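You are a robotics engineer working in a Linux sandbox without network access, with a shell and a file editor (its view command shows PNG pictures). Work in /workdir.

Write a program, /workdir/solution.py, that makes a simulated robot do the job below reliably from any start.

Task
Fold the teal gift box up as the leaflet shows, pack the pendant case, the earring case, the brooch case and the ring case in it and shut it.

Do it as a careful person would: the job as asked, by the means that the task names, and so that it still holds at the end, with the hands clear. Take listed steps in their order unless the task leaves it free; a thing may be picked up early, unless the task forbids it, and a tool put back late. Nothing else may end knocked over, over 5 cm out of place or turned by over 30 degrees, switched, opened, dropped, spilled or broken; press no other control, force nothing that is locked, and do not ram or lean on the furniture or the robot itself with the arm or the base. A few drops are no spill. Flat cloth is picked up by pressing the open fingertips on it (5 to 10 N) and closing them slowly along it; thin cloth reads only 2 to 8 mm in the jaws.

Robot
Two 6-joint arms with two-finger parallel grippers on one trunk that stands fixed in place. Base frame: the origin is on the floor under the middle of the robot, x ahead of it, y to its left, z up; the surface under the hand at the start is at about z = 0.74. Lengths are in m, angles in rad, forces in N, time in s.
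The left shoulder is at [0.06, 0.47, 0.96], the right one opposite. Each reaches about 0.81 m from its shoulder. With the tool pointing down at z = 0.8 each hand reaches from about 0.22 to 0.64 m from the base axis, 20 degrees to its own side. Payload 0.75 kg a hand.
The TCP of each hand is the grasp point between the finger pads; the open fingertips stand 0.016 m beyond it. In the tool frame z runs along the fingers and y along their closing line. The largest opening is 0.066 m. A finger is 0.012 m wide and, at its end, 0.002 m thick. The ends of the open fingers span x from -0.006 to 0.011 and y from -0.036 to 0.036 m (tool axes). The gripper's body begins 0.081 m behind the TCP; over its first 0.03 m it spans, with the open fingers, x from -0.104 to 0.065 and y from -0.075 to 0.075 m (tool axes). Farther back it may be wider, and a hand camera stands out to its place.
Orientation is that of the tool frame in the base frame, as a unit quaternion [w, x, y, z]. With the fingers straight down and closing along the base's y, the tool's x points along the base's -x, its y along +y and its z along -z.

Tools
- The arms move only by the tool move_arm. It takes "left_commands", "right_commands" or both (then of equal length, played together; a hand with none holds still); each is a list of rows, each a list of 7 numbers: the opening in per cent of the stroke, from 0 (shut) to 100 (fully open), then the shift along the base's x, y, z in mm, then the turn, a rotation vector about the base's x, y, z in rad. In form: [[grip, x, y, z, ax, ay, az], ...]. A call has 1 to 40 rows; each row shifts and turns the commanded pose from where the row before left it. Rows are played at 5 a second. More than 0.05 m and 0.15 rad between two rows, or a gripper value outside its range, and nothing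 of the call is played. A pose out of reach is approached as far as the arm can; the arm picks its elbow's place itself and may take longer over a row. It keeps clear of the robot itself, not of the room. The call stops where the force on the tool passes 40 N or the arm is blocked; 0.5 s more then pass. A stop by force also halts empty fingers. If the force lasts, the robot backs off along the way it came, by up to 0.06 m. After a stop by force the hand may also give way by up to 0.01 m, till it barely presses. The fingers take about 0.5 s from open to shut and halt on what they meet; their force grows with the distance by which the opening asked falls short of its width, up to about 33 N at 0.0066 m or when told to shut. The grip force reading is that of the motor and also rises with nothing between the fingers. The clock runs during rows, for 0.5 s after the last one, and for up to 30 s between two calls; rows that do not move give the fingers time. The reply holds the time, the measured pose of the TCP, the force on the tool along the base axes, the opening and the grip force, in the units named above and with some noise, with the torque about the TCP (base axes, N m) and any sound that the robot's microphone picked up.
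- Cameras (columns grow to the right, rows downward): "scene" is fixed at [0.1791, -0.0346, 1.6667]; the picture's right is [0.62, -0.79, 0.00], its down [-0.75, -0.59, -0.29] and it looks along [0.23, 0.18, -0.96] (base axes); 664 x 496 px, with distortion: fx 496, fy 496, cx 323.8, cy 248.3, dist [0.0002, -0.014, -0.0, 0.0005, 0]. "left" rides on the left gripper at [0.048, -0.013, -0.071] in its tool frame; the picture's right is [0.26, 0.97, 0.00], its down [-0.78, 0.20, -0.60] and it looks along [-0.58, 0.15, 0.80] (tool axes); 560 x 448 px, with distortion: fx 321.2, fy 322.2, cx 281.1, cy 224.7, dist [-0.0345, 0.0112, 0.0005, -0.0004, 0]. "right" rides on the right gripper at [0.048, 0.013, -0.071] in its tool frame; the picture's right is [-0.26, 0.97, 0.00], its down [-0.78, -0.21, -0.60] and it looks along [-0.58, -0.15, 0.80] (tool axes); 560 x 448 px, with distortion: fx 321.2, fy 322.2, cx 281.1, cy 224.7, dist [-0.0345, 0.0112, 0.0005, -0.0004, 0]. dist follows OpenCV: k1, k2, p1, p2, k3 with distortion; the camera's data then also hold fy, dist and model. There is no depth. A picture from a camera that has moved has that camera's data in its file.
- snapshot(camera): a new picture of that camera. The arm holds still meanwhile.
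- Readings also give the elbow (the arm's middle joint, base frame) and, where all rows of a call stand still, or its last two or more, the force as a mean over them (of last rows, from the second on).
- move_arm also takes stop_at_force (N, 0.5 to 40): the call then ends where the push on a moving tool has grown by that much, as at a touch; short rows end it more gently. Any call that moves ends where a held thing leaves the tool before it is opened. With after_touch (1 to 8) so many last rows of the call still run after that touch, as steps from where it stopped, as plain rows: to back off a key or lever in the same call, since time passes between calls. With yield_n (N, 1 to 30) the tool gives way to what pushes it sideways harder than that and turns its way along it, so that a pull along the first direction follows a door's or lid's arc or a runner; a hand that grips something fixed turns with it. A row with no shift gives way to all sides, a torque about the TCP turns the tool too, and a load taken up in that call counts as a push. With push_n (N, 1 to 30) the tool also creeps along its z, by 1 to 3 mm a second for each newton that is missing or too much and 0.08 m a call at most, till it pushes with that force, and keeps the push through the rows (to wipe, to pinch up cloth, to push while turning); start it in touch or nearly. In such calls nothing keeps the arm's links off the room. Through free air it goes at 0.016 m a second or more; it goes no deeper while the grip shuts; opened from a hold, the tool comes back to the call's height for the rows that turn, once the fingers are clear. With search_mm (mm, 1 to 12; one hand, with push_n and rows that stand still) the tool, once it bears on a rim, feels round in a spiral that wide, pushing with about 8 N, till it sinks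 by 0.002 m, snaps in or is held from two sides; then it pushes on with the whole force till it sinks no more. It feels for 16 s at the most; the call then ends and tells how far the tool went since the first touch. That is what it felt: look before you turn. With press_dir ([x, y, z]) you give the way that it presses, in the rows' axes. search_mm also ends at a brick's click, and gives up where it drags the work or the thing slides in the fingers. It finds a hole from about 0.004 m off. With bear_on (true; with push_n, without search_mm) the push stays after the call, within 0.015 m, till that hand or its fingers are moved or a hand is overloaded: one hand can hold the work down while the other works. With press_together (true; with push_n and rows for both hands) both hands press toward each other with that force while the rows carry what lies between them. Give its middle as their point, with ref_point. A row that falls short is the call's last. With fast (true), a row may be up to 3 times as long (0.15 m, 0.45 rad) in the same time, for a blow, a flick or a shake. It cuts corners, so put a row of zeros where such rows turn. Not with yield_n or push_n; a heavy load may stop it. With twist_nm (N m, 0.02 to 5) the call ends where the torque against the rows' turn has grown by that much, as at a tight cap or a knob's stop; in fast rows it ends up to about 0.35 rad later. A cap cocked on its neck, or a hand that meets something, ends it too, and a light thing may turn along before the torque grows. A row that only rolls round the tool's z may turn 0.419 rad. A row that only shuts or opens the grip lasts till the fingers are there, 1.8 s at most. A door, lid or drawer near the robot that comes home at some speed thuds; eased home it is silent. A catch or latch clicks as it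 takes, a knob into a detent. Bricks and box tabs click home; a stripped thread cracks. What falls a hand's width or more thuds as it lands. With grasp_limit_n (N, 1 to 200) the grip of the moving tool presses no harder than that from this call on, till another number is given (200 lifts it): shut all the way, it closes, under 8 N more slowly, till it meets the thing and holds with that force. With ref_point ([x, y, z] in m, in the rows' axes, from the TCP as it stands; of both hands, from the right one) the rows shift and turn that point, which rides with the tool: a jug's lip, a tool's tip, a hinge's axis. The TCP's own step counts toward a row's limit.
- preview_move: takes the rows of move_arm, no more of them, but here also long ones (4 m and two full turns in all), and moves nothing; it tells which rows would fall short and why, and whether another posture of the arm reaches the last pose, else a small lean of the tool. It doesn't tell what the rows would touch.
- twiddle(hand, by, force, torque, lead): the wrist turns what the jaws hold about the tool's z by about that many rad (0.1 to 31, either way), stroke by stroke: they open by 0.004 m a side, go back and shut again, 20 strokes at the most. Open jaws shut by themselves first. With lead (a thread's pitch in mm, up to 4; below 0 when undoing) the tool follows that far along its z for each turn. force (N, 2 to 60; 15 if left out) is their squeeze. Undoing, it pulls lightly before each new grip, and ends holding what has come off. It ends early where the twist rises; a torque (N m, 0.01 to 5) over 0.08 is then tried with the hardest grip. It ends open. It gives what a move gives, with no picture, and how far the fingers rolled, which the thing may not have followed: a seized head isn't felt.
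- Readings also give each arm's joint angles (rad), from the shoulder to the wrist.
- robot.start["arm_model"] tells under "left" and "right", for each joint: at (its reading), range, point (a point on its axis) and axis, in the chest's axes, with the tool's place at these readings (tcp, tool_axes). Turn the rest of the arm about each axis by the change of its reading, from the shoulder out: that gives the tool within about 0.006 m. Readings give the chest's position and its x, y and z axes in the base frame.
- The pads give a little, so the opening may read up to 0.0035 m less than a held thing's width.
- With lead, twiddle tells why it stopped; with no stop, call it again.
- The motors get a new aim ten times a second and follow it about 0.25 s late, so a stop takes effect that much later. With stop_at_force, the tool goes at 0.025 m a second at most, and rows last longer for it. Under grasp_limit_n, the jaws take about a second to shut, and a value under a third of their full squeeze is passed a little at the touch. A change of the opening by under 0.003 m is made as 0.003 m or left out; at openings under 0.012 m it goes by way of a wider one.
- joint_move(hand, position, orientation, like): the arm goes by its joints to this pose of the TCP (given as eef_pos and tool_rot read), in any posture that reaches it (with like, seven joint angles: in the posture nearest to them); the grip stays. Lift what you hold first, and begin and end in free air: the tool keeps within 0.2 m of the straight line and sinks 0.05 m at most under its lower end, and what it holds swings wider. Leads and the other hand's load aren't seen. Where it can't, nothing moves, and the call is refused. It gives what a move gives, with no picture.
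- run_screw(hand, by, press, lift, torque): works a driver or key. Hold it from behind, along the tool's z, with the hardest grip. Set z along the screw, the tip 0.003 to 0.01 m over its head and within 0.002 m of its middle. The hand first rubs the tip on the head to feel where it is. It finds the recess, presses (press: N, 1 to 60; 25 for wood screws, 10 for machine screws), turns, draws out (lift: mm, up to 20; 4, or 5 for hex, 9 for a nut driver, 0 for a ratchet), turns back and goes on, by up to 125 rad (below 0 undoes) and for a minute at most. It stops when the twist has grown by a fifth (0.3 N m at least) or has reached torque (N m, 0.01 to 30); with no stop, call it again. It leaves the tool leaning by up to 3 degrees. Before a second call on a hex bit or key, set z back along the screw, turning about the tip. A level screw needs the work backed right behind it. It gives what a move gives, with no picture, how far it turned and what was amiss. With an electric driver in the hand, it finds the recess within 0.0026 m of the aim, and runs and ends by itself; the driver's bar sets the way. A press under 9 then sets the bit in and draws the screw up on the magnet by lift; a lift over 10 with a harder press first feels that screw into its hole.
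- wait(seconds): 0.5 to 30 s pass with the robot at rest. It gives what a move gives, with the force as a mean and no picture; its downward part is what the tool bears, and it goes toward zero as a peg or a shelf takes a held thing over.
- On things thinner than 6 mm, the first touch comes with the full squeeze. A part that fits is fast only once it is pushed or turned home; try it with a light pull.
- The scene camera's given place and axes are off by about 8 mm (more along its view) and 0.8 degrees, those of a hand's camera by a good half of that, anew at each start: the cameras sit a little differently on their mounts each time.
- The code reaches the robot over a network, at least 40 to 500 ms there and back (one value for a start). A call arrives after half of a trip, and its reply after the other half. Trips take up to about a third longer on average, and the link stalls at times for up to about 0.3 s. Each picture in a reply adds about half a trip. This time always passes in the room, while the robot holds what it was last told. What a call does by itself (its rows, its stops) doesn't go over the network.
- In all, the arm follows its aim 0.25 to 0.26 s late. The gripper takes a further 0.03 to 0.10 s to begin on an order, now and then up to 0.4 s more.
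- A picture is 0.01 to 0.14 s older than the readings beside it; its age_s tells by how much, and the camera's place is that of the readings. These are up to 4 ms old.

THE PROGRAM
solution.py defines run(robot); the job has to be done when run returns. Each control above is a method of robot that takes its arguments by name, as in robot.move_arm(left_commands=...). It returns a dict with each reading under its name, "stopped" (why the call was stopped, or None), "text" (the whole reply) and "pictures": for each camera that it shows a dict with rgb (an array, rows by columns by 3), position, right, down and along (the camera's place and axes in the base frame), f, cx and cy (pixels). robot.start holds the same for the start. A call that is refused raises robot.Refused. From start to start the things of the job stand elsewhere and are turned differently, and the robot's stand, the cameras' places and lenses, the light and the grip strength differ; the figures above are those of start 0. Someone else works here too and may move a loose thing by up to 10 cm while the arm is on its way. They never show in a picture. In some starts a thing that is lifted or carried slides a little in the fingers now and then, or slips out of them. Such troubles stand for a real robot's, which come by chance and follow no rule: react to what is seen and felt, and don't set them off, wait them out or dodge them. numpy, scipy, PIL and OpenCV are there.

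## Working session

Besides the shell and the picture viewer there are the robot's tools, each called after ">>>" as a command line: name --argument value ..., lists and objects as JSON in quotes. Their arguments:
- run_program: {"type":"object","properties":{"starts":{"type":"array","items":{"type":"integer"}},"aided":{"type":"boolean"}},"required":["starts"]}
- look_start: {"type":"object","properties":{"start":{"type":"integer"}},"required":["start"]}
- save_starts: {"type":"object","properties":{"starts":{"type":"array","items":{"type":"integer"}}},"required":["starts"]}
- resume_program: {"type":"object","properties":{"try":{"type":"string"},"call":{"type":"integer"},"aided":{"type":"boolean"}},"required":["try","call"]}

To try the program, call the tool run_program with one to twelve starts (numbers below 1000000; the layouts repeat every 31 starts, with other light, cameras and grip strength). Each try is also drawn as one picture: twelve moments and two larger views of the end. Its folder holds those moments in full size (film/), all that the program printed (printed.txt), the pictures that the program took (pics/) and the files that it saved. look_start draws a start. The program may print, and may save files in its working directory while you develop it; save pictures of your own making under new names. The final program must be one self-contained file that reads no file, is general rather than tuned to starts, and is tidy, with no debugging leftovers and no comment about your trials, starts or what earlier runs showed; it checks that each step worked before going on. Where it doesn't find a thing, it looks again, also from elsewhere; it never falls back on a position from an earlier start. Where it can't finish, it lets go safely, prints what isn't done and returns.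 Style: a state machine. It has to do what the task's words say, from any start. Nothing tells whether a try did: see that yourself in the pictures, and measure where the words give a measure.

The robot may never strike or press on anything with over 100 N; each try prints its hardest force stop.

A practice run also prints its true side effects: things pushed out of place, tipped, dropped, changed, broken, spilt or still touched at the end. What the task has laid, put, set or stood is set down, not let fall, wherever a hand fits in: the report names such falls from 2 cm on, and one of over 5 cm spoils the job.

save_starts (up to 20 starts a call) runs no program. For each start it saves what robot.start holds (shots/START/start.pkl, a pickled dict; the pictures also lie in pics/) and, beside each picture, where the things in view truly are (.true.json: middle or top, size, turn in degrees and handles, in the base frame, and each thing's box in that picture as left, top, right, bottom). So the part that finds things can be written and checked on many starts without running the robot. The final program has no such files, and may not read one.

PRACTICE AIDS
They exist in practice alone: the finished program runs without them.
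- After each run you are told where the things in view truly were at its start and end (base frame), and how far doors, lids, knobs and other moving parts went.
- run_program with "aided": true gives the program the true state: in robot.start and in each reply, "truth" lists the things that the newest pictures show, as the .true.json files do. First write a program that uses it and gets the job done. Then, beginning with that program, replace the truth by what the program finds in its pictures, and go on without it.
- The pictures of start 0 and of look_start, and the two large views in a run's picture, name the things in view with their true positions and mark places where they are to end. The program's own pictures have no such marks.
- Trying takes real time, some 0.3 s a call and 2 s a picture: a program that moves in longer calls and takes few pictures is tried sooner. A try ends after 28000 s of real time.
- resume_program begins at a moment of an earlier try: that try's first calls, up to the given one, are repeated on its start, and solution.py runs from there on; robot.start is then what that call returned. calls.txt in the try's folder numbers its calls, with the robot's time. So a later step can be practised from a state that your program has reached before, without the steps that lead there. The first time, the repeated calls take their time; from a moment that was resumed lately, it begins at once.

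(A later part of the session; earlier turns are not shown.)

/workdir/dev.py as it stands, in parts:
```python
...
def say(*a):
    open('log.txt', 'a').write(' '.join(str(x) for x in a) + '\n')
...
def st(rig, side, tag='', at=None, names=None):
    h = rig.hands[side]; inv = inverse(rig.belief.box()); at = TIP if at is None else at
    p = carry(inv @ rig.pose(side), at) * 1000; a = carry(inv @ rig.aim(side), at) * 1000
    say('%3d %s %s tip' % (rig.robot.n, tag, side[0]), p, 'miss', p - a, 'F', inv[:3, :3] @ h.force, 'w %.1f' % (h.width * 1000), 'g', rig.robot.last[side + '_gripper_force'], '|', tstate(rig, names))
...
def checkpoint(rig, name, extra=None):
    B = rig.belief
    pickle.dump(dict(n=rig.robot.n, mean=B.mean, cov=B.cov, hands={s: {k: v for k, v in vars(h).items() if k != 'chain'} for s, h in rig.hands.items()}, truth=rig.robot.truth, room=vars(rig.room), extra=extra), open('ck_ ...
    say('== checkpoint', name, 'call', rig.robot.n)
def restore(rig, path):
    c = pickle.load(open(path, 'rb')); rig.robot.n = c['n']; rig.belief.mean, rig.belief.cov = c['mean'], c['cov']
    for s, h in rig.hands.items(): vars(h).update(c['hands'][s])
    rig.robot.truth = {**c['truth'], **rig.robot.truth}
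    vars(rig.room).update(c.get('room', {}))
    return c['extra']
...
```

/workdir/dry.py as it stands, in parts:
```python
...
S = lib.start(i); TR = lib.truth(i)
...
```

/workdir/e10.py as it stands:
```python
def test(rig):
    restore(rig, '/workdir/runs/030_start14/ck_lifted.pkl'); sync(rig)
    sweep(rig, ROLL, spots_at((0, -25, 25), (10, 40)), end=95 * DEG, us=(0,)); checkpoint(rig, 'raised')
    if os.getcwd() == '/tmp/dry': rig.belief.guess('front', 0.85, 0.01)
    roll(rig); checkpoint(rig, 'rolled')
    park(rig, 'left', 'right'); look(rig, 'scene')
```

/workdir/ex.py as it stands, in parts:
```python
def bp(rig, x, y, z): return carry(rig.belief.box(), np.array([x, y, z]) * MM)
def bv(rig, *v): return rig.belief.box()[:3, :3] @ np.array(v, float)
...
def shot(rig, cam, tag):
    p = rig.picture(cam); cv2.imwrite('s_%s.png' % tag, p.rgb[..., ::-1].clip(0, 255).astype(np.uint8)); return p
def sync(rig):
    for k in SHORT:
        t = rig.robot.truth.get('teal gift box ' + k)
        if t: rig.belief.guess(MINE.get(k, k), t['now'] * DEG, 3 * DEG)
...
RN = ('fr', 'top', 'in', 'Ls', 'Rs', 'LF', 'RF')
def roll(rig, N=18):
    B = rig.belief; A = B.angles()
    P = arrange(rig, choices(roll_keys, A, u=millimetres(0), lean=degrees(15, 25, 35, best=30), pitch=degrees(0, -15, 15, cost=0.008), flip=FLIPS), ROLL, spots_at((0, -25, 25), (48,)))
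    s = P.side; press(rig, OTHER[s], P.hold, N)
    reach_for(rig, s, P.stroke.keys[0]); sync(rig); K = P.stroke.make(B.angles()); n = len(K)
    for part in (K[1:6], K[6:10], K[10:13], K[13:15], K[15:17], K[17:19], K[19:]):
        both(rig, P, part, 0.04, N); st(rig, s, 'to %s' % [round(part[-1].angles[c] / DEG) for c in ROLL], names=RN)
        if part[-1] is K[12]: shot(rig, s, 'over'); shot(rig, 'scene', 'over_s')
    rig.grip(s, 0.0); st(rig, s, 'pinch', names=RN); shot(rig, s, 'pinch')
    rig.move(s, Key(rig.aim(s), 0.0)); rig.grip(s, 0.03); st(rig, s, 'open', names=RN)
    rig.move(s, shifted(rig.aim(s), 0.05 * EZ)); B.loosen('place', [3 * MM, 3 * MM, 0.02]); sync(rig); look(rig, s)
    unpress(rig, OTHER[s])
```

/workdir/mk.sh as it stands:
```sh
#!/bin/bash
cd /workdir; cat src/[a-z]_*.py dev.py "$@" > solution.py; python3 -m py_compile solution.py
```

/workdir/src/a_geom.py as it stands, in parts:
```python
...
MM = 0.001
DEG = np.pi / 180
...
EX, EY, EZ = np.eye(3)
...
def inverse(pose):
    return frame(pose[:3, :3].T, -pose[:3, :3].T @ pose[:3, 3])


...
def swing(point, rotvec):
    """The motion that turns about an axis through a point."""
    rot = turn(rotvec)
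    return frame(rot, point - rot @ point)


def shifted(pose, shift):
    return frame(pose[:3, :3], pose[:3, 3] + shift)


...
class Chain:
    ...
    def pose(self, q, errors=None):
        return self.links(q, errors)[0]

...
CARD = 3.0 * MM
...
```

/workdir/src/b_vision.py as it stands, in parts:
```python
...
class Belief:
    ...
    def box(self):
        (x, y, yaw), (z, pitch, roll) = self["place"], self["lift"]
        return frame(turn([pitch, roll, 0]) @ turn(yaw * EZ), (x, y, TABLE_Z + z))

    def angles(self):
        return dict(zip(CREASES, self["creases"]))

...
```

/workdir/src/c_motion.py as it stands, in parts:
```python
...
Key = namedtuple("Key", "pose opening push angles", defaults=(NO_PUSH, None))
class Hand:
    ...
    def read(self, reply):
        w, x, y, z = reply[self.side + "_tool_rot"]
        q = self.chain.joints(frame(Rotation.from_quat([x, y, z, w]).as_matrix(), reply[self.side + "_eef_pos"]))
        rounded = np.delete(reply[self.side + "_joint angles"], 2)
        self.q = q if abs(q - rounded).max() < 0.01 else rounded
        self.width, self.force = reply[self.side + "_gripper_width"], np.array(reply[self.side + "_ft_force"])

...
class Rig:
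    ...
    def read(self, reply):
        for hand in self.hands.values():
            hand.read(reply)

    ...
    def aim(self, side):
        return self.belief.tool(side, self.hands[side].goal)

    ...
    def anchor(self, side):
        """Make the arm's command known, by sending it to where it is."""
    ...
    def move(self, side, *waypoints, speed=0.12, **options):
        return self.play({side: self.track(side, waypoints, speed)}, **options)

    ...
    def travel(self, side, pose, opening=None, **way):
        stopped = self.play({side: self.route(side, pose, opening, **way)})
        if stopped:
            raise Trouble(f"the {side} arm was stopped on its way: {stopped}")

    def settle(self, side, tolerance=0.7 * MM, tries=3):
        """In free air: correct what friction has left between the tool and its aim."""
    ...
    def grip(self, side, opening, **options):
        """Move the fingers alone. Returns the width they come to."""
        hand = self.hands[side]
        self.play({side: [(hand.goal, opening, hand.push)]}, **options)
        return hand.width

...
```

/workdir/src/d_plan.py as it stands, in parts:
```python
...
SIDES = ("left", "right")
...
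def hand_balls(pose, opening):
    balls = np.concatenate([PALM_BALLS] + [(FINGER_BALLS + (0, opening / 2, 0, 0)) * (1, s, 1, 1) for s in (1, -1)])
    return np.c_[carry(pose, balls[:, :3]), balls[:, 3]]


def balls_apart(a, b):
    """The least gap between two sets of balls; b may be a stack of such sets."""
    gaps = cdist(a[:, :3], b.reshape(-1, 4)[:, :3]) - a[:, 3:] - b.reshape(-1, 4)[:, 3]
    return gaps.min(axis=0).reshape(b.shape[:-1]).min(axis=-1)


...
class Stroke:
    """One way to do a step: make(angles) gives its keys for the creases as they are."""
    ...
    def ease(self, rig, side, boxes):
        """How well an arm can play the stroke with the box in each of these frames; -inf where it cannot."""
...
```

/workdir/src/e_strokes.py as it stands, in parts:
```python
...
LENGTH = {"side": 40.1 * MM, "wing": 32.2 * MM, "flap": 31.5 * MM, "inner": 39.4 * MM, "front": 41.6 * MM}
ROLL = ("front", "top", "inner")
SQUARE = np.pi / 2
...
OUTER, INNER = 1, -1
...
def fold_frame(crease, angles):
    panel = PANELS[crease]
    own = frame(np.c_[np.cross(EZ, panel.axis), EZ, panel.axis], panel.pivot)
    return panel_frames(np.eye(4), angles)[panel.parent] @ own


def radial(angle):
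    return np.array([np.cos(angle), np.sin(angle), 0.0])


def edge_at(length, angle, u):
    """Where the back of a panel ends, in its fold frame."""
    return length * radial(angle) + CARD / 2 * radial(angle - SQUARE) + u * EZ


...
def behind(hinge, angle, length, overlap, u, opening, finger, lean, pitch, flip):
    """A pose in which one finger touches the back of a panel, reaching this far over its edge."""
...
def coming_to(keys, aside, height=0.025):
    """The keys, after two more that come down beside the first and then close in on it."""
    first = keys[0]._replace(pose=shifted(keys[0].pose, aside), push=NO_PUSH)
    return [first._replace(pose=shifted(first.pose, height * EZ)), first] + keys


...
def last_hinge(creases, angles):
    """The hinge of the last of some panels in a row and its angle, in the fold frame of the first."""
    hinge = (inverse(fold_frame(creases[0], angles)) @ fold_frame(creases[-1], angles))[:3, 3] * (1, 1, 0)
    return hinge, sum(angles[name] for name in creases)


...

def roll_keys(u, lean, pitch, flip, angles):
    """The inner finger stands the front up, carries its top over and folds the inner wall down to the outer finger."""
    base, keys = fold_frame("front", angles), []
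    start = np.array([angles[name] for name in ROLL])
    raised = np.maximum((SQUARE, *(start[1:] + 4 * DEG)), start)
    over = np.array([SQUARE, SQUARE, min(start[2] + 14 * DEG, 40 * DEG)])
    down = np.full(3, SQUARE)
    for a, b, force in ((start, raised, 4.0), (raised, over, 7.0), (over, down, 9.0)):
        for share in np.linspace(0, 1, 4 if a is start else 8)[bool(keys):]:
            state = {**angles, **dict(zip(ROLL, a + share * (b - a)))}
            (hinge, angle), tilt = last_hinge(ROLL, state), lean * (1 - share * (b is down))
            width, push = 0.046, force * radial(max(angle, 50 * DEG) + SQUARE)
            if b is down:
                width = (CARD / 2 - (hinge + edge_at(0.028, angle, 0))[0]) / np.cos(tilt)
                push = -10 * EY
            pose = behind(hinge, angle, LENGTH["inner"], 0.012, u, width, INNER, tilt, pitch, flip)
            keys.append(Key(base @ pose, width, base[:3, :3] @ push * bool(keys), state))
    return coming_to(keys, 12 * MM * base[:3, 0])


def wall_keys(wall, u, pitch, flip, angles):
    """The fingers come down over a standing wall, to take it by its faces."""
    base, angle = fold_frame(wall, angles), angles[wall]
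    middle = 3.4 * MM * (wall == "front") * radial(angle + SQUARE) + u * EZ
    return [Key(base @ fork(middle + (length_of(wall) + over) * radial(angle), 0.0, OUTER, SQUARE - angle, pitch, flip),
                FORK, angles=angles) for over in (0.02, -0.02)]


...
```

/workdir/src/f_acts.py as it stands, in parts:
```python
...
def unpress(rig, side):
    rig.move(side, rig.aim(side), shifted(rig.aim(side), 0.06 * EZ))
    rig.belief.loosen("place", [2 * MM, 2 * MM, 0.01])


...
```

View /workdir/v/m.png

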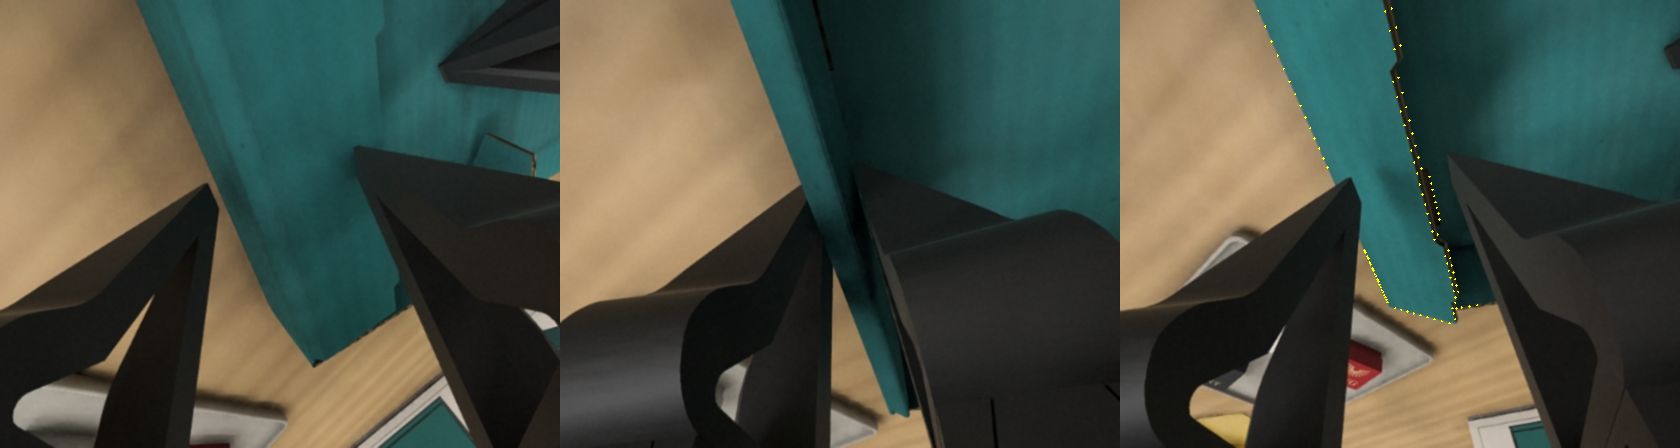

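```bash
cd /workdir; cat > e11.py <<'E'
def test(rig):
    restore(rig, '/workdir/runs/031_start14/ck_rolled.pkl'); rig.robot.n = 221; rig.read(rig.robot.start); s = 'right'
    for h in SIDES: rig.hands[h].opening = 0.0
    rig.anchor(s); B = rig.belief; S = lambda t: st(rig, s, t, names=RN)
    rig.grip(s, 0.0, grasp_limit_n=14); S('light'); P0 = rig.aim(s)
    rig.move(s, Key(shifted(P0, -3 * MM * EZ), 0.0, -15 * EZ), speed=0.02); S('down15')
    rig.move(s, Key(shifted(P0, -5 * MM * EZ), 0.0, -28 * EZ), speed=0.02); S('down28')
    rig.move(s, Key(rig.pose(s), 0.0)); rig.grip(s, 0.0, grasp_limit_n=200); S('hard'); P1 = rig.aim(s)
    for y in (-3, 3, 0):
        rig.move(s, shifted(P1, bv(rig, 0, y * MM, 0)), speed=0.02); S('y%d' % y)
    shot(rig, s, 'a')
    for a in (8, 16, 0, -8, 0):
        rig.move(s, swing(bp(rig, 0, -63, 15), bv(rig, 1, 0, 0) * a * DEG) @ P1, speed=0.03); S('lean%d' % a)
    rig.grip(s, 0.03); S('open')
E
./mk.sh ex.py e11.py
```

```text
(no output)
```

>>> resume_program --try "031_start14" --call 221 --aided true

```text
start 14: the program ran to its end; ended at 556 s after 16 calls; force stops 0; side effects: set box is still touched; set box inner is still touched; picture: runs/032_start14/film.png
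truly, at the start (base frame, m): teal gift box middle [0.374, 0.113, 0.741], turned -55.0 degrees; pendant case middle [0.412, -0.235, 0.752], turned 6.0 degrees; teal gift box inside top [0.376, 0.114, 0.743], turned -55.0 degrees; earring case middle [0.494, -0.232, 0.752], turned -4.0 degrees; brooch case middle [0.409, -0.155, 0.752], turned -1.0 degrees; ring case middle [0.491, -0.152, 0.752], turned 10.0 degrees; order tray middle [0.451, -0.193, 0.744], turned 2.0 degrees; polishing cloth middle [0.458, -0.447, 0.756], its own corners [[0.374, -0.413, 0.741], [0.354, -0.495, 0.742], [0.524, -0.445, 0.741], [0.495, -0.322, 0.741]], 32% lying open; teal gift box front wall middle [0.303, 0.063, 0.741], turned to -0.0 degrees (shut 90.0, open 0.0); teal gift box wall top middle [0.284, 0.05, 0.741], turned to -0.0 degrees (shut 90.0, open 0.0); teal gift box inner wall middle [0.265, 0.037, 0.741], turned to 0.0 degrees (shut 90.0, open 0.0); teal gift box left front ear middle [0.241, 0.15, 0.741], turned to -0.0 degrees (shut 90.0, open 0.0); teal gift box left side middle [0.313, 0.2, 0.741], turned to 0.0 degrees (shut 90.0, open 0.0); teal gift box right front ear middle [0.363, -0.025, 0.741], turned to -0.0 degrees (shut 90.0, open 0.0); teal gift box right side middle [0.435, 0.026, 0.741], turned to 0.0 degrees (shut 90.0, open 0.0); teal gift box back wall middle [0.445, 0.163, 0.741], turned to -0.0 degrees (shut 90.0, open 0.0)
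truly, at the end (base frame, m): teal gift box middle [0.4, 0.062, 0.741], turned -27.0 degrees; pendant case middle [0.412, -0.235, 0.752], turned 6.0 degrees; teal gift box inside top [0.401, 0.063, 0.743], turned -27.0 degrees; earring case middle [0.494, -0.232, 0.752], turned -4.0 degrees; brooch case middle [0.409, -0.155, 0.752], turned -1.0 degrees; ring case middle [0.491, -0.152, 0.752], turned 10.0 degrees; teal gift box front wall middle [0.37, 0.002, 0.762], turned to 88.6 degrees (shut 90.0, open 0.0); teal gift box inner wall middle [0.375, 0.013, 0.767], turned to 107.9 degrees (shut 90.0, open 0.0); teal gift box wall top middle [0.371, 0.004, 0.784], turned to 51.7 degrees (shut 90.0, open 0.0); teal gift box back wall middle [0.439, 0.139, 0.742], turned to 0.2 degrees (shut 90.0, open 0.0); teal gift box right front ear middle [0.427, -0.023, 0.763], turned to 89.4 degrees (shut 90.0, open 0.0); teal gift box right back ear middle [0.488, 0.093, 0.762], turned to 81.1 degrees (shut 90.0, open 0.0); teal gift box left front ear middle [0.315, 0.033, 0.763], turned to 89.4 degrees (shut 90.0, open 0.0); teal gift box left back ear middle [0.372, 0.151, 0.762], turned to 80.9 degrees (shut 90.0, open 0.0); teal gift box right side middle [0.478, 0.023, 0.762], turned to 87.1 degrees (shut 90.0, open 0.0); teal gift box left side middle [0.322, 0.101, 0.762], turned to 87.1 degrees (shut 90.0, open 0.0)
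truly, parts that move: teal gift box front wall turns from 90 (shut) to 0 (open) degrees: -0 at the start, -0 to 94.1 on the way, 88.6 at the end; teal gift box wall top turns from 90 (shut) to 0 (open) degrees: -0 at the start, -0 to 61.5 on the way, 51.7 at the end; teal gift box inner wall turns from 90 (shut) to 0 (open) degrees: 0 at the start, -1 to 122.1 on the way, 107.9 at the end; teal gift box left front ear turns from 90 (shut) to 0 (open) degrees: -0 at the start, -0 to 110.1 on the way, 89.4 at the end; teal gift box left side turns from 90 (shut) to 0 (open) degrees: 0 at the start, 0 to 87.5 on the way, 87.1 at the end; teal gift box right front ear turns from 90 (shut) to 0 (open) degrees: -0 at the start, -0 to 110.9 on the way, 89.4 at the end; teal gift box right side turns from 90 (shut) to 0 (open) degrees: 0 at the start, 0 to 87.5 on the way, 87.1 at the end; teal gift box back wall turns from 90 (shut) to 0 (open) degrees: -0 at the start, -0.1 to 1.7 on the way, 0.2 at the end
```

```bash
cd /workdir; ./L 220
```

```text
/workdir/runs/032_start14/
223 light r tip [ -0.9 -65.2  10.4] miss [ 0.1  0.1 -0. ] F [ 1.3 10.6  2.5] w 8.4 g 14.2 | box 402 64 741 y-27 t0 Ls 87 Rs 87 LF 90 RF 90 fr 91 top 58 in 121
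224 down15 r tip [ -1.  -65.1  10.1] miss [-0.   0.2  2.7] F [ 0.3  4.1 20.7] w 8.4 g 14.5 | box 402 64 741 y-27 t0 Ls 87 Rs 87 LF 90 RF 90 fr 91 top 60 in 120
225 down28 r tip [ -1.4 -65.3   5. ] miss [-0.4 -0.  -0.5] F [ 0.5 -3.6 20. ] w 9.0 g 13.0 | box 402 64 741 y-27 t0 Ls 87 Rs 87 LF 90 RF 90 fr 91 top 61 in 118
227 hard r tip [ -1.1 -65.5   4.1] miss [ 0.3 -0.1 -0.9] F [ 0.5  7.  -6. ] w 8.1 g 33.3 | box 402 64 742 y-27 t0 Ls 87 Rs 87 LF 90 RF 90 fr 90 top 61 in 118
228 y-3 r tip [ -1.8 -66.9   3.9] miss [-0.4  1.4 -1.1] F [ 0.2 18.1 -4.9] w 8.1 g 33.0 | box 401 63 741 y-27 t0 Ls 87 Rs 87 LF 90 RF 90 fr 90 top 61 in 118
229 y3 r tip [ -1.9 -66.8   3.8] miss [-0.5 -4.5 -1.2] F [ -1.3 -16.7   3.4] w 8.1 g 32.9 | box 401 63 741 y-27 t0 Ls 87 Rs 87 LF 90 RF 90 fr 90 top 62 in 118
230 y0 r tip [ -1.9 -66.9   3.9] miss [-0.4 -1.5 -1.1] F [ 1.6 15.  -3.1] w 8.1 g 33.0 | box 401 63 741 y-27 t0 Ls 87 Rs 87 LF 90 RF 90 fr 90 top 61 in 119
232 lean8 r tip [ -1.8 -66.1   3.2] miss [-0.4 -2.2 -1.5] F [ 1.2 15.4 -3.1] w 9.2 g 32.9 | box 401 63 741 y-27 t0 Ls 87 Rs 87 LF 90 RF 90 fr 90 top 60 in 120
233 lean16 r tip [ -1.9 -64.1   3.2] miss [-0.5 -1.6 -1.5] F [ 2.6 16.5 -3.9] w 14.3 g 33.8 | box 400 62 741 y-27 t0 Ls 87 Rs 87 LF 90 RF 90 fr 90 top 56 in 116
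234 lean0 r tip [ -2.  -68.6   3.4] miss [-0.6 -3.2 -1.6] F [ -2.4 -16.1   4.7] w 8.1 g 32.9 | box 400 62 741 y-27 t0 Ls 87 Rs 87 LF 90 RF 90 fr 91 top 60 in 119
235 lean-8 r tip [ -1.9 -68.8   7.2] miss [-0.5 -2.1  1.8] F [ -1.3 -14.9   3.4] w 8.7 g 32.9 | box 400 62 743 y-27 t2 Ls 88 Rs 88 LF 90 RF 90 fr 91 top 60 in 119
236 lean0 r tip [ -1.8 -68.    4.1] miss [-0.4 -2.7 -0.9] F [1.9 8.4 0.1] w 8.1 g 33.2 | box 400 62 741 y-27 t0 Ls 87 Rs 87 LF 90 RF 90 fr 91 top 60 in 120
237 open r tip [ -1.9 -67.1   4.7] miss [-0.5 -1.8 -0.3] F [ 1.   5.6 -3. ] w 30.5 g 0.7 | box 400 62 741 y-27 t0 Ls 87 Rs 87 LF 89 RF 89 fr 89 top 52 in 108
```

```bash
cd /workdir; python3 - <<'E'
import cv2,numpy as np
a=cv2.imread('runs/032_start14/s_a.png'); b=cv2.imread('runs/031_start14/s_over.png')
g=lambda im:(255*(im/255.)**0.55).astype(np.uint8)
cv2.imwrite('v/m.png',np.hstack([cv2.resize(g(a[0:220,150:400]),None,fx=3,fy=3,interpolation=cv2.INTER_CUBIC),cv2.resize(g(b[0:220,310:560]),None,fx=3,fy=3,interpolation=cv2.INTER_CUBIC)]))
import pickle
C=pickle.load(open('runs/032_start14/calls.pkl','rb'))
t=C[4][3]['truth']; t=t['things'] if isinstance(t,dict) else t
for x in t:
    if any(k in x['name'] for k in ('wall','ear','side')) or x['name']=='teal gift box': print({k:v for k,v in x.items() if k not in('box',)})
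E
```

```text
{'name': 'teal gift box', 'centre': [0.402, 0.064, 0.741], 'size': [0.173, 0.133, 0.003], 'yaw': -27.0, 'tilt': 0, 'foot_top_z': [0.74, 0.743]}
{'name': 'earring case', 'centre': [0.494, -0.232, 0.752], 'size': [0.046, 0.036, 0.017], 'yaw': -4.0, 'tilt': 0, 'foot_top_z': [0.744, 0.761]}
{'name': 'teal gift box front wall', 'centre': [0.372, 0.005, 0.762], 'moves': 'turns', 'axis': [-0.89, 0.45, 0.0], 'pivot': [0.372, 0.005, 0.742], 'now': 90.5, 'shut_open': [90.0, 0.0]}
{'name': 'teal gift box inner wall', 'centre': [0.375, 0.01, 0.765], 'handles': [[0.375, 0.01, 0.753]], 'moves': 'turns', 'axis': [-0.89, 0.45, 0.0], 'pivot': [0.375, 0.01, 0.785], 'now': 118.3, 'shut_open': [90.0, 0.0]}
{'name': 'teal gift box wall top', 'centre': [0.374, 0.008, 0.783], 'moves': 'turns', 'axis': [-0.89, 0.45, 0.0], 'pivot': [0.372, 0.005, 0.782], 'now': 61.1, 'shut_open': [90.0, 0.0]}
{'name': 'teal gift box back wall', 'centre': [0.441, 0.141, 0.741], 'moves': 'turns', 'axis': [0.89, -0.45, 0.0], 'pivot': [0.432, 0.123, 0.741], 'now': 0.2, 'shut_open': [90.0, 0.0]}
{'name': 'teal gift box right front ear', 'centre': [0.429, -0.021, 0.763], 'handles': [[0.412, -0.012, 0.759]], 'moves': 'turns', 'axis': [-0.04, 0.02, -1.0], 'pivot': [0.452, -0.032, 0.762], 'now': 89.9, 'shut_open': [90.0, 0.0]}
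{'name': 'teal gift box right back ear', 'centre': [0.49, 0.094, 0.762], 'handles': [[0.476, 0.104, 0.759]], 'moves': 'turns', 'axis': [0.04, -0.02, 1.0], 'pivot': [0.509, 0.081, 0.762], 'now': 81.1, 'shut_open': [90.0, 0.0]}
{'name': 'teal gift box left front ear', 'centre': [0.318, 0.036, 0.763], 'handles': [[0.335, 0.027, 0.755]], 'moves': 'turns', 'axis': [-0.04, 0.02, 1.0], 'pivot': [0.295, 0.047, 0.762], 'now': 89.9, 'shut_open': [90.0, 0.0]}
{'name': 'teal gift box left back ear', 'centre': [0.374, 0.153, 0.762], 'handles': [[0.39, 0.148, 0.755]], 'moves': 'turns', 'axis': [0.04, -0.02, -1.0], 'pivot': [0.353, 0.16, 0.762], 'now': 80.9, 'shut_open': [90.0, 0.0]}
{'name': 'teal gift box right side', 'centre': [0.48, 0.025, 0.762], 'moves': 'turns', 'axis': [-0.45, -0.89, 0.0], 'pivot': [0.479, 0.025, 0.741], 'now': 87.4, 'shut_open': [90.0, 0.0]}
{'name': 'teal gift box left side', 'centre': [0.324, 0.103, 0.762], 'moves': 'turns', 'axis': [0.45, 0.89, 0.0], 'pivot': [0.325, 0.103, 0.741], 'now': 87.4, 'shut_open': [90.0, 0.0]}
```

View /workdir/v/m.png

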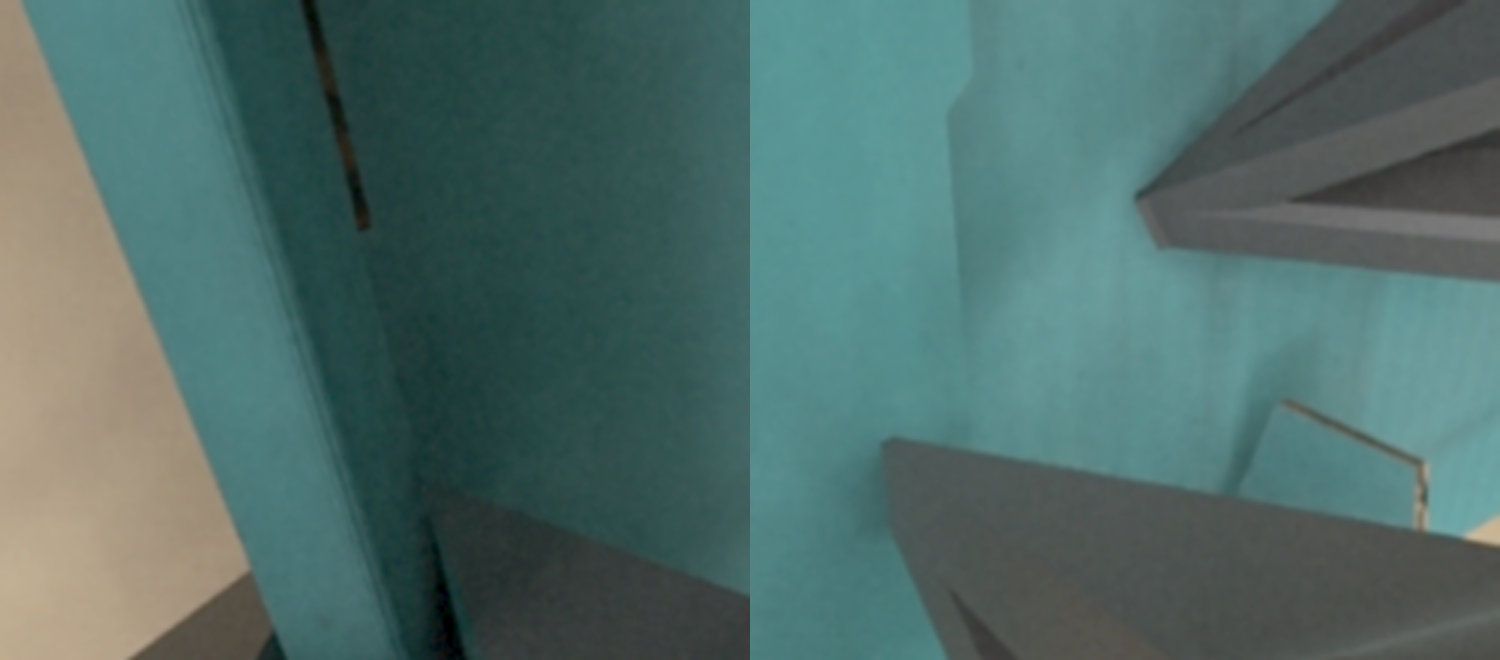

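```bash
cd /workdir; python3 - <<'E'
s=open('src/e_strokes.py').read()
a=s.index('def roll_keys'); b=s.index('def wall_keys')
s=s[:a]+'''def roll_keys(u, lean, pitch, flip, angles):
    """The inner finger stands the front up, carries its top over and folds the inner wall down to the outer finger."""
    base, keys = fold_frame("front", angles), []
    start = np.array([angles[name] for name in ROLL])
    raised = np.maximum((SQUARE, *(start[1:] + 4 * DEG)), start)
    over = np.array([SQUARE, SQUARE, max(start[2], 12 * DEG)])
    down = np.full(3, SQUARE)
    for a, b, forces, reaches in ((start, raised, (0, 6), (15, 15)), (raised, over, (10, 24), (15, 15)),
                                  (over, down, (20, 12), (15, 26))):
        for share in np.linspace(0, 1, 4 if a is start else 8)[bool(keys):]:
            state = {**angles, **dict(zip(ROLL, a + share * (b - a)))}
            (hinge, angle), tilt = last_hinge(ROLL, state), lean * (1 - share * (b is down))
            force, reach = (low + share * (high - low) for low, high in (forces, np.multiply(reaches, MM)))
            width = (CARD / 2 - (hinge + edge_at(reach, angle, 0))[0]) / np.cos(tilt)
            width = width if b is down else 0.026
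            push = force * radial(np.clip(angle, 110 * DEG, 180 * DEG) + SQUARE)
            pose = behind(hinge, angle, LENGTH["inner"], LENGTH["inner"] - reach, u, width, INNER, tilt, pitch, flip)
            keys.append(Key(base @ pose, width, base[:3, :3] @ push, state))
    return coming_to(keys, 12 * MM * base[:3, 0])


'''+s[b:]
open('src/e_strokes.py','w').write(s)
s=open('ex.py').read()
s=s.replace("for part in (K[1:6], K[6:10], K[10:13], K[13:15], K[15:17], K[17:19], K[19:]):","for part in (K[1:6], K[6:9], K[9:11], K[11:13], K[13:15], K[15:17], K[17:19], K[19:]):").replace("        if part[-1] is K[12]: shot(rig, s, 'over'); shot(rig, 'scene', 'over_s')\n","")
open('ex.py','w').write(s)
open('e10.py','w').write('''def test(rig):
    restore(rig, '/workdir/runs/031_start14/ck_raised.pkl'); sync(rig)
    roll(rig); checkpoint(rig, 'rolled')
''')
E
./mk.sh ex.py e10.py; python3 dry.py 14 100000 | grep -E "plan|Error|File|rows| to "
```

```text
plan 0.6s ('right', [0.0, 0.436, 0.0, -1.0], array([ 3.4, 60.1, 16.5]), 3, array([401.3,  59. , -26.9]))
212 to [90, 16, 6] r tip [ -0.  -73.5  57.6] miss [ 0. -0.  0.] F [-0.6  0.3 -0.5] w 26.0 g 0.1 | box 446 108 741 y-57 t0? Ls 78? Rs 75? LF 82? RF 80? fr 45? top 12? in 1?
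213 to [90, 48, 8] r tip [ -0.  -61.9  50.5] miss [ 0. -0. -0.] F [-0.6  0.3 -0.5] w 26.0 g 0.1 | box 446 108 741 y-57 t0? Ls 78? Rs 75? LF 82? RF 80? fr 45? top 12? in 1?
214 to [90, 69, 10] r tip [ -0.  -57.6  42.9] miss [-0. -0. -0.] F [-0.6  0.3 -0.5] w 26.0 g 0.1 | box 446 108 741 y-57 t0? Ls 78? Rs 75? LF 82? RF 80? fr 45? top 12? in 1?
215 to [90, 90, 12] r tip [ -0.  -56.6  34.5] miss [ 0. -0.  0.] F [-0.6  0.3 -0.5] w 26.0 g 0.1 | box 446 108 741 y-57 t0? Ls 78? Rs 75? LF 82? RF 80? fr 45? top 12? in 1?
216 to [90, 90, 34] r tip [ -0.  -56.   28.7] miss [-0.  0.  0.] F [-0.6  0.3 -0.5] w 25.4 g 0.1 | box 446 108 741 y-57 t0? Ls 78? Rs 75? LF 82? RF 80? fr 45? top 12? in 1?
217 to [90, 90, 57] r tip [ -0.  -57.5  22.7] miss [-0. -0. -0.] F [-0.6  0.3 -0.5] w 21.7 g 0.1 | box 446 108 741 y-57 t0? Ls 78? Rs 75? LF 82? RF 80? fr 45? top 12? in 1?
218 to [90, 90, 79] r tip [ -0.  -60.9  17.5] miss [ 0. -0. -0.] F [-0.6  0.3 -0.5] w 14.5 g 0.1 | box 446 108 741 y-57 t0? Ls 78? Rs 75? LF 82? RF 80? fr 45? top 12? in 1?
219 to [90, 90, 90] r tip [ -0.  -63.2  15.6] miss [0. 0. 0.] F [-0.6  0.3 -0.5] w 9.8 g 0.1 | box 446 108 741 y-57 t0? Ls 78? Rs 75? LF 82? RF 80? fr 45? top 12? in 1?
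rows 152
```

>>> resume_program --try "031_start14" --call 198 --aided true

```text
start 14: the program ran to its end; ended at 544 s after 28 calls; force stops 0; side effects: set box inner is still touched; picture: runs/033_start14/film.png
truly, at the start (base frame, m): teal gift box middle [0.374, 0.113, 0.741], turned -55.0 degrees; pendant case middle [0.412, -0.235, 0.752], turned 6.0 degrees; teal gift box inside top [0.376, 0.114, 0.743], turned -55.0 degrees; earring case middle [0.494, -0.232, 0.752], turned -4.0 degrees; brooch case middle [0.409, -0.155, 0.752], turned -1.0 degrees; ring case middle [0.491, -0.152, 0.752], turned 10.0 degrees; order tray middle [0.451, -0.193, 0.744], turned 2.0 degrees; polishing cloth middle [0.458, -0.447, 0.756], its own corners [[0.374, -0.413, 0.741], [0.354, -0.495, 0.742], [0.524, -0.445, 0.741], [0.495, -0.322, 0.741]], 32% lying open; teal gift box front wall middle [0.303, 0.063, 0.741], turned to -0.0 degrees (shut 90.0, open 0.0); teal gift box wall top middle [0.284, 0.05, 0.741], turned to -0.0 degrees (shut 90.0, open 0.0); teal gift box inner wall middle [0.265, 0.037, 0.741], turned to 0.0 degrees (shut 90.0, open 0.0); teal gift box left front ear middle [0.241, 0.15, 0.741], turned to -0.0 degrees (shut 90.0, open 0.0); teal gift box left side middle [0.313, 0.2, 0.741], turned to 0.0 degrees (shut 90.0, open 0.0); teal gift box right front ear middle [0.363, -0.025, 0.741], turned to -0.0 degrees (shut 90.0, open 0.0); teal gift box right side middle [0.435, 0.026, 0.741], turned to 0.0 degrees (shut 90.0, open 0.0); teal gift box back wall middle [0.445, 0.163, 0.741], turned to -0.0 degrees (shut 90.0, open 0.0)
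truly, at the end (base frame, m): teal gift box middle [0.402, 0.063, 0.741], turned -27.0 degrees; pendant case middle [0.412, -0.235, 0.752], turned 6.0 degrees; teal gift box inside top [0.402, 0.065, 0.743], turned -27.0 degrees; earring case middle [0.494, -0.232, 0.752], turned -4.0 degrees; brooch case middle [0.409, -0.155, 0.752], turned -1.0 degrees; ring case middle [0.491, -0.152, 0.752], turned 10.0 degrees; teal gift box inner wall middle [0.366, -0.007, 0.799], turned to 1.5 degrees (shut 90.0, open 0.0); teal gift box wall top middle [0.362, -0.015, 0.778], turned to 54.2 degrees (shut 90.0, open 0.0); teal gift box front wall middle [0.366, -0.006, 0.758], turned to 56.1 degrees (shut 90.0, open 0.0); teal gift box back wall middle [0.441, 0.141, 0.742], turned to 0.0 degrees (shut 90.0, open 0.0); teal gift box left back ear middle [0.372, 0.153, 0.764], turned to 80.9 degrees (shut 90.0, open 0.0); teal gift box right front ear middle [0.431, -0.027, 0.766], turned to 80.0 degrees (shut 90.0, open 0.0); teal gift box right back ear middle [0.493, 0.092, 0.766], turned to 81.1 degrees (shut 90.0, open 0.0); teal gift box left front ear middle [0.314, 0.033, 0.765], turned to 82.0 degrees (shut 90.0, open 0.0); teal gift box left side middle [0.322, 0.104, 0.761], turned to 82.0 degrees (shut 90.0, open 0.0); teal gift box right side middle [0.483, 0.022, 0.761], turned to 77.5 degrees (shut 90.0, open 0.0)
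truly, parts that move: teal gift box front wall turns from 90 (shut) to 0 (open) degrees: -0 at the start, -0 to 95.4 on the way, 56.1 at the end; teal gift box wall top turns from 90 (shut) to 0 (open) degrees: -0 at the start, -0 to 99.8 on the way, 54.2 at the end; teal gift box inner wall turns from 90 (shut) to 0 (open) degrees: 0 at the start, -1 to 13.1 on the way, 1.5 at the end; teal gift box left front ear turns from 90 (shut) to 0 (open) degrees: -0 at the start, -0 to 120.8 on the way, 82 at the end; teal gift box left side turns from 90 (shut) to 0 (open) degrees: 0 at the start, 0 to 92 on the way, 82 at the end; teal gift box right front ear turns from 90 (shut) to 0 (open) degrees: -0 at the start, -0 to 121.4 on the way, 80 at the end; teal gift box right side turns from 90 (shut) to 0 (open) degrees: 0 at the start, 0 to 92 on the way, 77.5 at the end; teal gift box back wall turns from 90 (shut) to 0 (open) degrees: -0 at the start, -0.2 to 0.2 on the way, 0 at the end
```

```bash
cd /workdir; ./L 220 | tail -14
```

```text
207  look l 75/79 399 60 y-27.4 | box 401 63 741 y-27 t0 Ls 78 Rs 75? LF 82 RF 80 LB 81 RB 81 fr 44 top 12 in 1
211  look r FAIL 399 60 y-27.4 | box 401 63 741 y-27 t0 Ls 78 Rs 75 LF 82? RF 80 LB 81 RB 81 fr 44 top 12 in 1
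212 to [90, 16, 5] r tip [  0.1 -75.2  57.3] miss [ 0.1 -1.6 -0.3] F [-1. -9.  2.] w 26.0 g 0.2 | box 401 63 741 y-27 t0 Ls 78? Rs 74 LF 92 RF 93 fr 90 top 15 in 2
213 to [90, 48, 8] r tip [  0.2 -61.2  50.9] miss [0.2 0.7 0.4] F [-0.9 -7.6  9.2] w 26.6 g 1.4 | box 401 63 741 y-27 t0 Ls 78? Rs 74 LF 119 RF 109 fr 95 top 36 in 10
214 to [90, 69, 10] r tip [  0.3 -57.1  44.4] miss [0.3 0.5 1.6] F [-1.  -5.8 15.9] w 26.9 g 2.2 | box 401 63 741 y-27 t0 Ls 78? Rs 76 LF 115 RF 116 fr 95 top 55 in 11
215 to [90, 90, 12] r tip [  0.1 -56.3  43.4] miss [0.1 0.3 8.9] F [-1.  -9.1 24.3] w 26.9 g 2.5 | box 401 63 741 y-27 t0 Ls 78? Rs 77 LF 117 RF 118 fr 95 top 57 in 12
216 to [90, 90, 34] r tip [  0.4 -55.5  44.1] miss [ 0.4  0.6 15.4] F [ -3.1 -24.7  27.8] w 25.2 g 0.0 | box 401 63 741 y-27 t0 Ls 78? Rs 78 LF 118 RF 120 fr 95 top 59 in 13
217 to [90, 90, 57] r tip [  0.5 -54.1  45.4] miss [ 0.5  3.4 22.8] F [ -1.4 -21.6  28.3] w 21.0 g 0.1 | box 402 63 741 y-27 t0 Ls 78? Rs 79 LF 119 RF 121 fr 95 top 61 in 13
218 to [90, 90, 79] r tip [  0.4 -51.3  46.7] miss [ 0.4  9.5 29.2] F [ -1.8 -13.1  25.5] w 14.6 g 0.1 | box 402 63 741 y-27 t0 Ls 78? Rs 79 LF 120 RF 121 fr 95 top 64 in 12
219 to [90, 90, 90] r tip [  0.4 -49.9  46.1] miss [ 0.4 13.3 30.5] F [-1.  -6.5 23.5] w 10.1 g 2.9 | box 402 63 741 y-27 t0 Ls 78? Rs 82 LF 121 RF 121 fr 93 top 70 in 11
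220 pinch r tip [  0.4 -51.5  41.6] miss [ 0.4 11.7 26. ] F [-0.8 -6.  21.4] w 0.0 g 24.7 | box 402 63 741 y-27 t0 Ls 92 Rs 92 LF 116 RF 117 fr 84 top 94 in 7
223 open r tip [  0.5 -49.7  43.2] miss [ 0.5 13.5 27.6] F [-0.1  0.5 16.8] w 29.4 g 0.1 | box 402 63 741 y-27 t0 Ls 90 Rs 90 LF 88 RF 88 fr 68 top 100 in 7
225  look r 128/142 401 60 y-27.5 | box 402 63 741 y-27 t0 Ls 90? Rs 78 LF 82 RF 80 LB 81 RB 81 fr 56 top 54 in 2
== checkpoint rolled call 226
```

```bash
cd /workdir; python3 - <<'E'
s=open('src/e_strokes.py').read()
s=s.replace('''    for a, b, forces, reaches in ((start, raised, (0, 6), (15, 15)), (raised, over, (10, 24), (15, 15)),
                                  (over, down, (20, 12), (15, 26))):''','''    for a, b, forces, reaches in ((start, raised, (0, 4), (27, 27)), (raised, over, (6, 8), (27, 27)),
                                  (over, down, (10, 10), (27, 27))):''').replace("width = width if b is down else 0.026","width = width if b is down else 0.04")
open('src/e_strokes.py','w').write(s)
open('e10.py','w').write('''def test(rig):
    restore(rig, '/workdir/runs/033_start14/ck_rolled.pkl'); sync(rig)
    rig.move('right', shifted(rig.aim('right'), 0.05 * EZ)); sync(rig)
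    roll(rig); checkpoint(rig, 'rolled')
''')
s=open('ex.py').read()
s=s.replace("rig.move(s, Key(rig.aim(s), 0.0)); rig.grip(s, 0.03); st(rig, s, 'open', names=RN)\n    rig.move(s, shifted(rig.aim(s), 0.05 * EZ))","rig.move(s, Key(rig.aim(s), 0.0)); rig.grip(s, 0.03); st(rig, s, 'open', names=RN)\n    rig.move(s, shifted(rig.aim(s), 0.08 * EZ))")
open('ex.py','w').write(s)
E
./mk.sh ex.py e10.py; python3 dry.py 14 100000 | grep -E "plan|Error|File|rows"
```

```text
plan 0.3s ('right', [0.0, 0.436, 0.0, 1.0], array([28.4, 60.1, 16.5]), 0, [])
rows 108
```

>>> resume_program --try "033_start14" --call 226 --aided true

```text
start 14: the program ran to its end; ended at 581 s after 23 calls; force stops 0; side effects: none; picture: runs/034_start14/film.png
truly, at the start (base frame, m): teal gift box middle [0.374, 0.113, 0.741], turned -55.0 degrees; pendant case middle [0.412, -0.235, 0.752], turned 6.0 degrees; teal gift box inside top [0.376, 0.114, 0.743], turned -55.0 degrees; earring case middle [0.494, -0.232, 0.752], turned -4.0 degrees; brooch case middle [0.409, -0.155, 0.752], turned -1.0 degrees; ring case middle [0.491, -0.152, 0.752], turned 10.0 degrees; order tray middle [0.451, -0.193, 0.744], turned 2.0 degrees; polishing cloth middle [0.458, -0.447, 0.756], its own corners [[0.374, -0.413, 0.741], [0.354, -0.495, 0.742], [0.524, -0.445, 0.741], [0.495, -0.322, 0.741]], 32% lying open; teal gift box front wall middle [0.303, 0.063, 0.741], turned to -0.0 degrees (shut 90.0, open 0.0); teal gift box wall top middle [0.284, 0.05, 0.741], turned to -0.0 degrees (shut 90.0, open 0.0); teal gift box inner wall middle [0.265, 0.037, 0.741], turned to 0.0 degrees (shut 90.0, open 0.0); teal gift box left front ear middle [0.241, 0.15, 0.741], turned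 to -0.0 degrees (shut 90.0, open 0.0); teal gift box left side middle [0.313, 0.2, 0.741], turned to 0.0 degrees (shut 90.0, open 0.0); teal gift box right front ear middle [0.363, -0.025, 0.741], turned to -0.0 degrees (shut 90.0, open 0.0); teal gift box right side middle [0.435, 0.026, 0.741], turned to 0.0 degrees (shut 90.0, open 0.0); teal gift box back wall middle [0.445, 0.163, 0.741], turned to -0.0 degrees (shut 90.0, open 0.0)
truly, at the end (base frame, m): teal gift box middle [0.403, 0.062, 0.741], turned -27.0 degrees; pendant case middle [0.412, -0.235, 0.752], turned 6.0 degrees; teal gift box inside top [0.403, 0.064, 0.743], turned -27.0 degrees; earring case middle [0.494, -0.232, 0.752], turned -4.0 degrees; brooch case middle [0.409, -0.155, 0.752], turned -1.0 degrees; ring case middle [0.491, -0.152, 0.752], turned 10.0 degrees; teal gift box inner wall middle [0.37, -0.001, 0.792], turned to 35.0 degrees (shut 90.0, open 0.0); teal gift box right back ear middle [0.494, 0.091, 0.766], turned to 81.1 degrees (shut 90.0, open 0.0); teal gift box wall top middle [0.362, -0.017, 0.777], turned to 54.7 degrees (shut 90.0, open 0.0); teal gift box back wall middle [0.442, 0.14, 0.742], turned to 0.0 degrees (shut 90.0, open 0.0); teal gift box front wall middle [0.367, -0.007, 0.758], turned to 54.5 degrees (shut 90.0, open 0.0); teal gift box right side middle [0.484, 0.021, 0.761], turned to 77.5 degrees (shut 90.0, open 0.0); teal gift box left front ear middle [0.315, 0.032, 0.765], turned to 82.0 degrees (shut 90.0, open 0.0); teal gift box left back ear middle [0.373, 0.152, 0.764], turned to 80.8 degrees (shut 90.0, open 0.0); teal gift box lid middle [0.479, 0.212, 0.742], turned to -0.1 degrees (shut 90.0, open 0.0); teal gift box left side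 middle [0.323, 0.103, 0.761], turned to 82.1 degrees (shut 90.0, open 0.0)
truly, parts that move: teal gift box front wall turns from 90 (shut) to 0 (open) degrees: -0 at the start, -0 to 95.4 on the way, 54.5 at the end; teal gift box wall top turns from 90 (shut) to 0 (open) degrees: -0 at the start, -0 to 99.8 on the way, 54.7 at the end; teal gift box inner wall turns from 90 (shut) to 0 (open) degrees: 0 at the start, 0 to 66.9 on the way, 35 at the end; teal gift box left front ear turns from 90 (shut) to 0 (open) degrees: -0 at the start, -0 to 120.8 on the way, 82 at the end; teal gift box left side turns from 90 (shut) to 0 (open) degrees: 0 at the start, 0 to 92 on the way, 82.1 at the end; teal gift box right front ear turns from 90 (shut) to 0 (open) degrees: -0 at the start, -0 to 121.4 on the way, 80 at the end; teal gift box right side turns from 90 (shut) to 0 (open) degrees: 0 at the start, 0 to 92 on the way, 77.5 at the end; teal gift box back wall turns from 90 (shut) to 0 (open) degrees: -0 at the start, -0.2 to 0.3 on the way, 0 at the end
```

```bash
cd /workdir; ./L 220 | tail -16
```

```text
/workdir/runs/034_start14/
plan 0.3s ('right', [0.0, 0.436, 0.0, 1.0], array([28.4, 60.1, 16.5]), 0, [])
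232  look r 88/94 404 61 y-27.5 | box 402 62 741 y-27 t0 Ls 82? Rs 78 LF 82? RF 80 LB 81 RB 81 fr 54 top 54 in 2
233 to [90, 58, 6] r tip [  0.3 -57.9  47.5] miss [ 0.3 -2.3 -2.9] F [-1.6 -8.5  2.5] w 39.8 g 0.0 | box 403 62 741 y-27 t0 Ls 82 Rs 79 LF 82? RF 108 fr 92 top 62 in 4
234 to [90, 71, 8] r tip [  0.2 -54.9  40.3] miss [ 0.2 -3.  -1.3] F [ -1.6 -15.1  11.4] w 39.2 g 0.0 | box 403 62 741 y-27 t0 Ls 82 Rs 81 LF 82? RF 110 fr 92 top 60 in 22
235 to [90, 81, 10] r tip [  0.2 -52.   36.4] miss [ 0.2 -1.   1.1] F [ -0.5 -13.7  11.9] w 39.8 g 0.1 | box 403 62 741 y-27 t0 Ls 83 Rs 83 LF 82? RF 110 fr 92 top 61 in 30
236 to [90, 90, 12] r tip [  0.3 -50.6  35.5] miss [0.3 0.6 6.5] F [-0.2 -9.9 19. ] w 40.3 g 1.1 | box 403 63 741 y-27 t0 Ls 83 Rs 84 LF 82? RF 110 fr 92 top 62 in 30
237 to [90, 90, 34] r tip [  0.4 -51.6  33.1] miss [ 0.4  0.8 10.5] F [ -2.3 -17.4  19.3] w 36.1 g 11.5 | box 403 63 741 y-27 t0 Ls 83 Rs 85 LF 82? RF 108 fr 92 top 53 in 51
   ! 238 move_arm stopped in row 2 (right hand): the held thing left the tool; the commanded pose is now the measured one ['stopped in row 2 (right hand): the held thing left the tool; the commanded pose is now the measu
240 to [90, 90, 57] r tip [  1.4 -59.2  12.3] miss [-0.1  0.2  0.2] F [0.6 4.7 0.9] w 25.5 g 1.3 | box 404 63 741 y-27 t0 Ls 90 Rs 90 LF 82? RF 89 fr 88 top 96 in 57
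241 to [90, 90, 79] r tip [  1.6 -60.6  13. ] miss [ 1.6  0.  -1.9] F [-1.  -8.6  7.5] w 19.9 g 32.2 | box 403 63 741 y-27 t0 Ls 90 Rs 90 LF 82? RF 89 fr 88 top 96 in 62
242 to [90, 90, 90] r tip [  1.5 -61.1  13.5] miss [ 1.5  2.1 -1.2] F [-0.9 -5.3  6.2] w 19.9 g 32.6 | box 403 63 741 y-27 t0 Ls 90 Rs 90 LF 82? RF 89 fr 88 top 95 in 63
243 pinch r tip [  1.5 -61.2  13.5] miss [ 1.6  2.  -1.2] F [-0.  -6.2  5.7] w 19.9 g 31.9 | box 403 63 741 y-27 t0 Ls 90 Rs 90 LF 82? RF 89 fr 88 top 94 in 64
246 open r tip [  1.4 -62.1  12.9] miss [ 1.5  1.1 -1.7] F [0.6 4.9 2.8] w 30.5 g 0.6 | box 403 63 741 y-27 t0 Ls 89 Rs 89 LF 82? RF 89 fr 88 top 92 in 62
248  look r 90/92 402 60 y-27.4 | box 403 62 741 y-27 t0 Ls 89? Rs 78 LF 82? RF 80 LB 81 RB 81 fr 54 top 55 in 35
== checkpoint rolled call 249
```

```bash
cd /workdir; cat > e11.py <<'E'
def test(rig):
    restore(rig, '/workdir/runs/031_start14/ck_rolled.pkl'); rig.robot.n = 221; s = 'right'; B = rig.belief
    if os.getcwd() == '/tmp/dry':
        c = [c for c in pickle.load(open('/workdir/runs/031_start14/calls.pkl', 'rb')) if c[0] == 221][0][3]; rig.read(c)
        for h in SIDES: rig.hands[h].goal = rig.hands[h].q
    else: rig.read(rig.robot.start)
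    for h in SIDES: rig.hands[h].opening = 0.0; rig.anchor(h)
    sync(rig); S = lambda t: st(rig, 'left', t, names=RN)
    rig.grip(s, 0.0, grasp_limit_n=12); unpress(rig, 'left')
    A = {**B.angles(), 'front': 90 * DEG, 'top': 58 * DEG, 'inner': 122 * DEG}
    H = [Stroke(partial(pressing, np.array([x, -62.5, 46.5]) * MM, l * DEG, h * DEG, sp * DEG), A) for x in (-60, -75) for l in (20, 30, 40) for h in range(0, 360, 30) for sp in (0, 90, 180, 270)]
    mine = hand_balls(inverse(B.box()) @ rig.aim(s), 0.01)
    sc = [min(balls_apart(mine, h.balls) * 20, h.ease(rig, 'left', B.box()[None])[0]) for h in H]; h = H[int(np.argmax(sc))]
    say('plan', max(sc), np.array(h.make.args[1:]) / DEG, h.make.args[0] * 1000, balls_apart(mine, h.balls))
    pose = B.box() @ h.poses[0]; out = -pose[:3, 2]
    rig.travel('left', shifted(pose, 8 * MM * EZ), 0.0, approach=-0.08 * out, height=0.13); rig.settle('left'); S('over')
    for f in (0, 8, 14, 20, 26, 32):
        rig.move('left', Key(shifted(pose, -f / 10 * MM * EZ), 0.0, -f * EZ), speed=0.02); S('press %d' % f)
    rig.grip(s, 0.03, grasp_limit_n=200); S('open')
    rig.move(s, shifted(rig.aim(s), 0.07 * EZ)); S('up')
    rig.move('left', rig.aim('left'), shifted(rig.aim('left'), 0.02 * out)); S('off'); shot(rig, s, 'a'); S('end')
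E
./mk.sh ex.py e11.py;  python3 dry.py 14 100000 | grep -E "plan|Error|File|rows"
```

```text
plan 0.13367183290024115 [ 40. 180. 180.] [-75.  -62.5  46.5] 0.006683591645012057
rows 50
```

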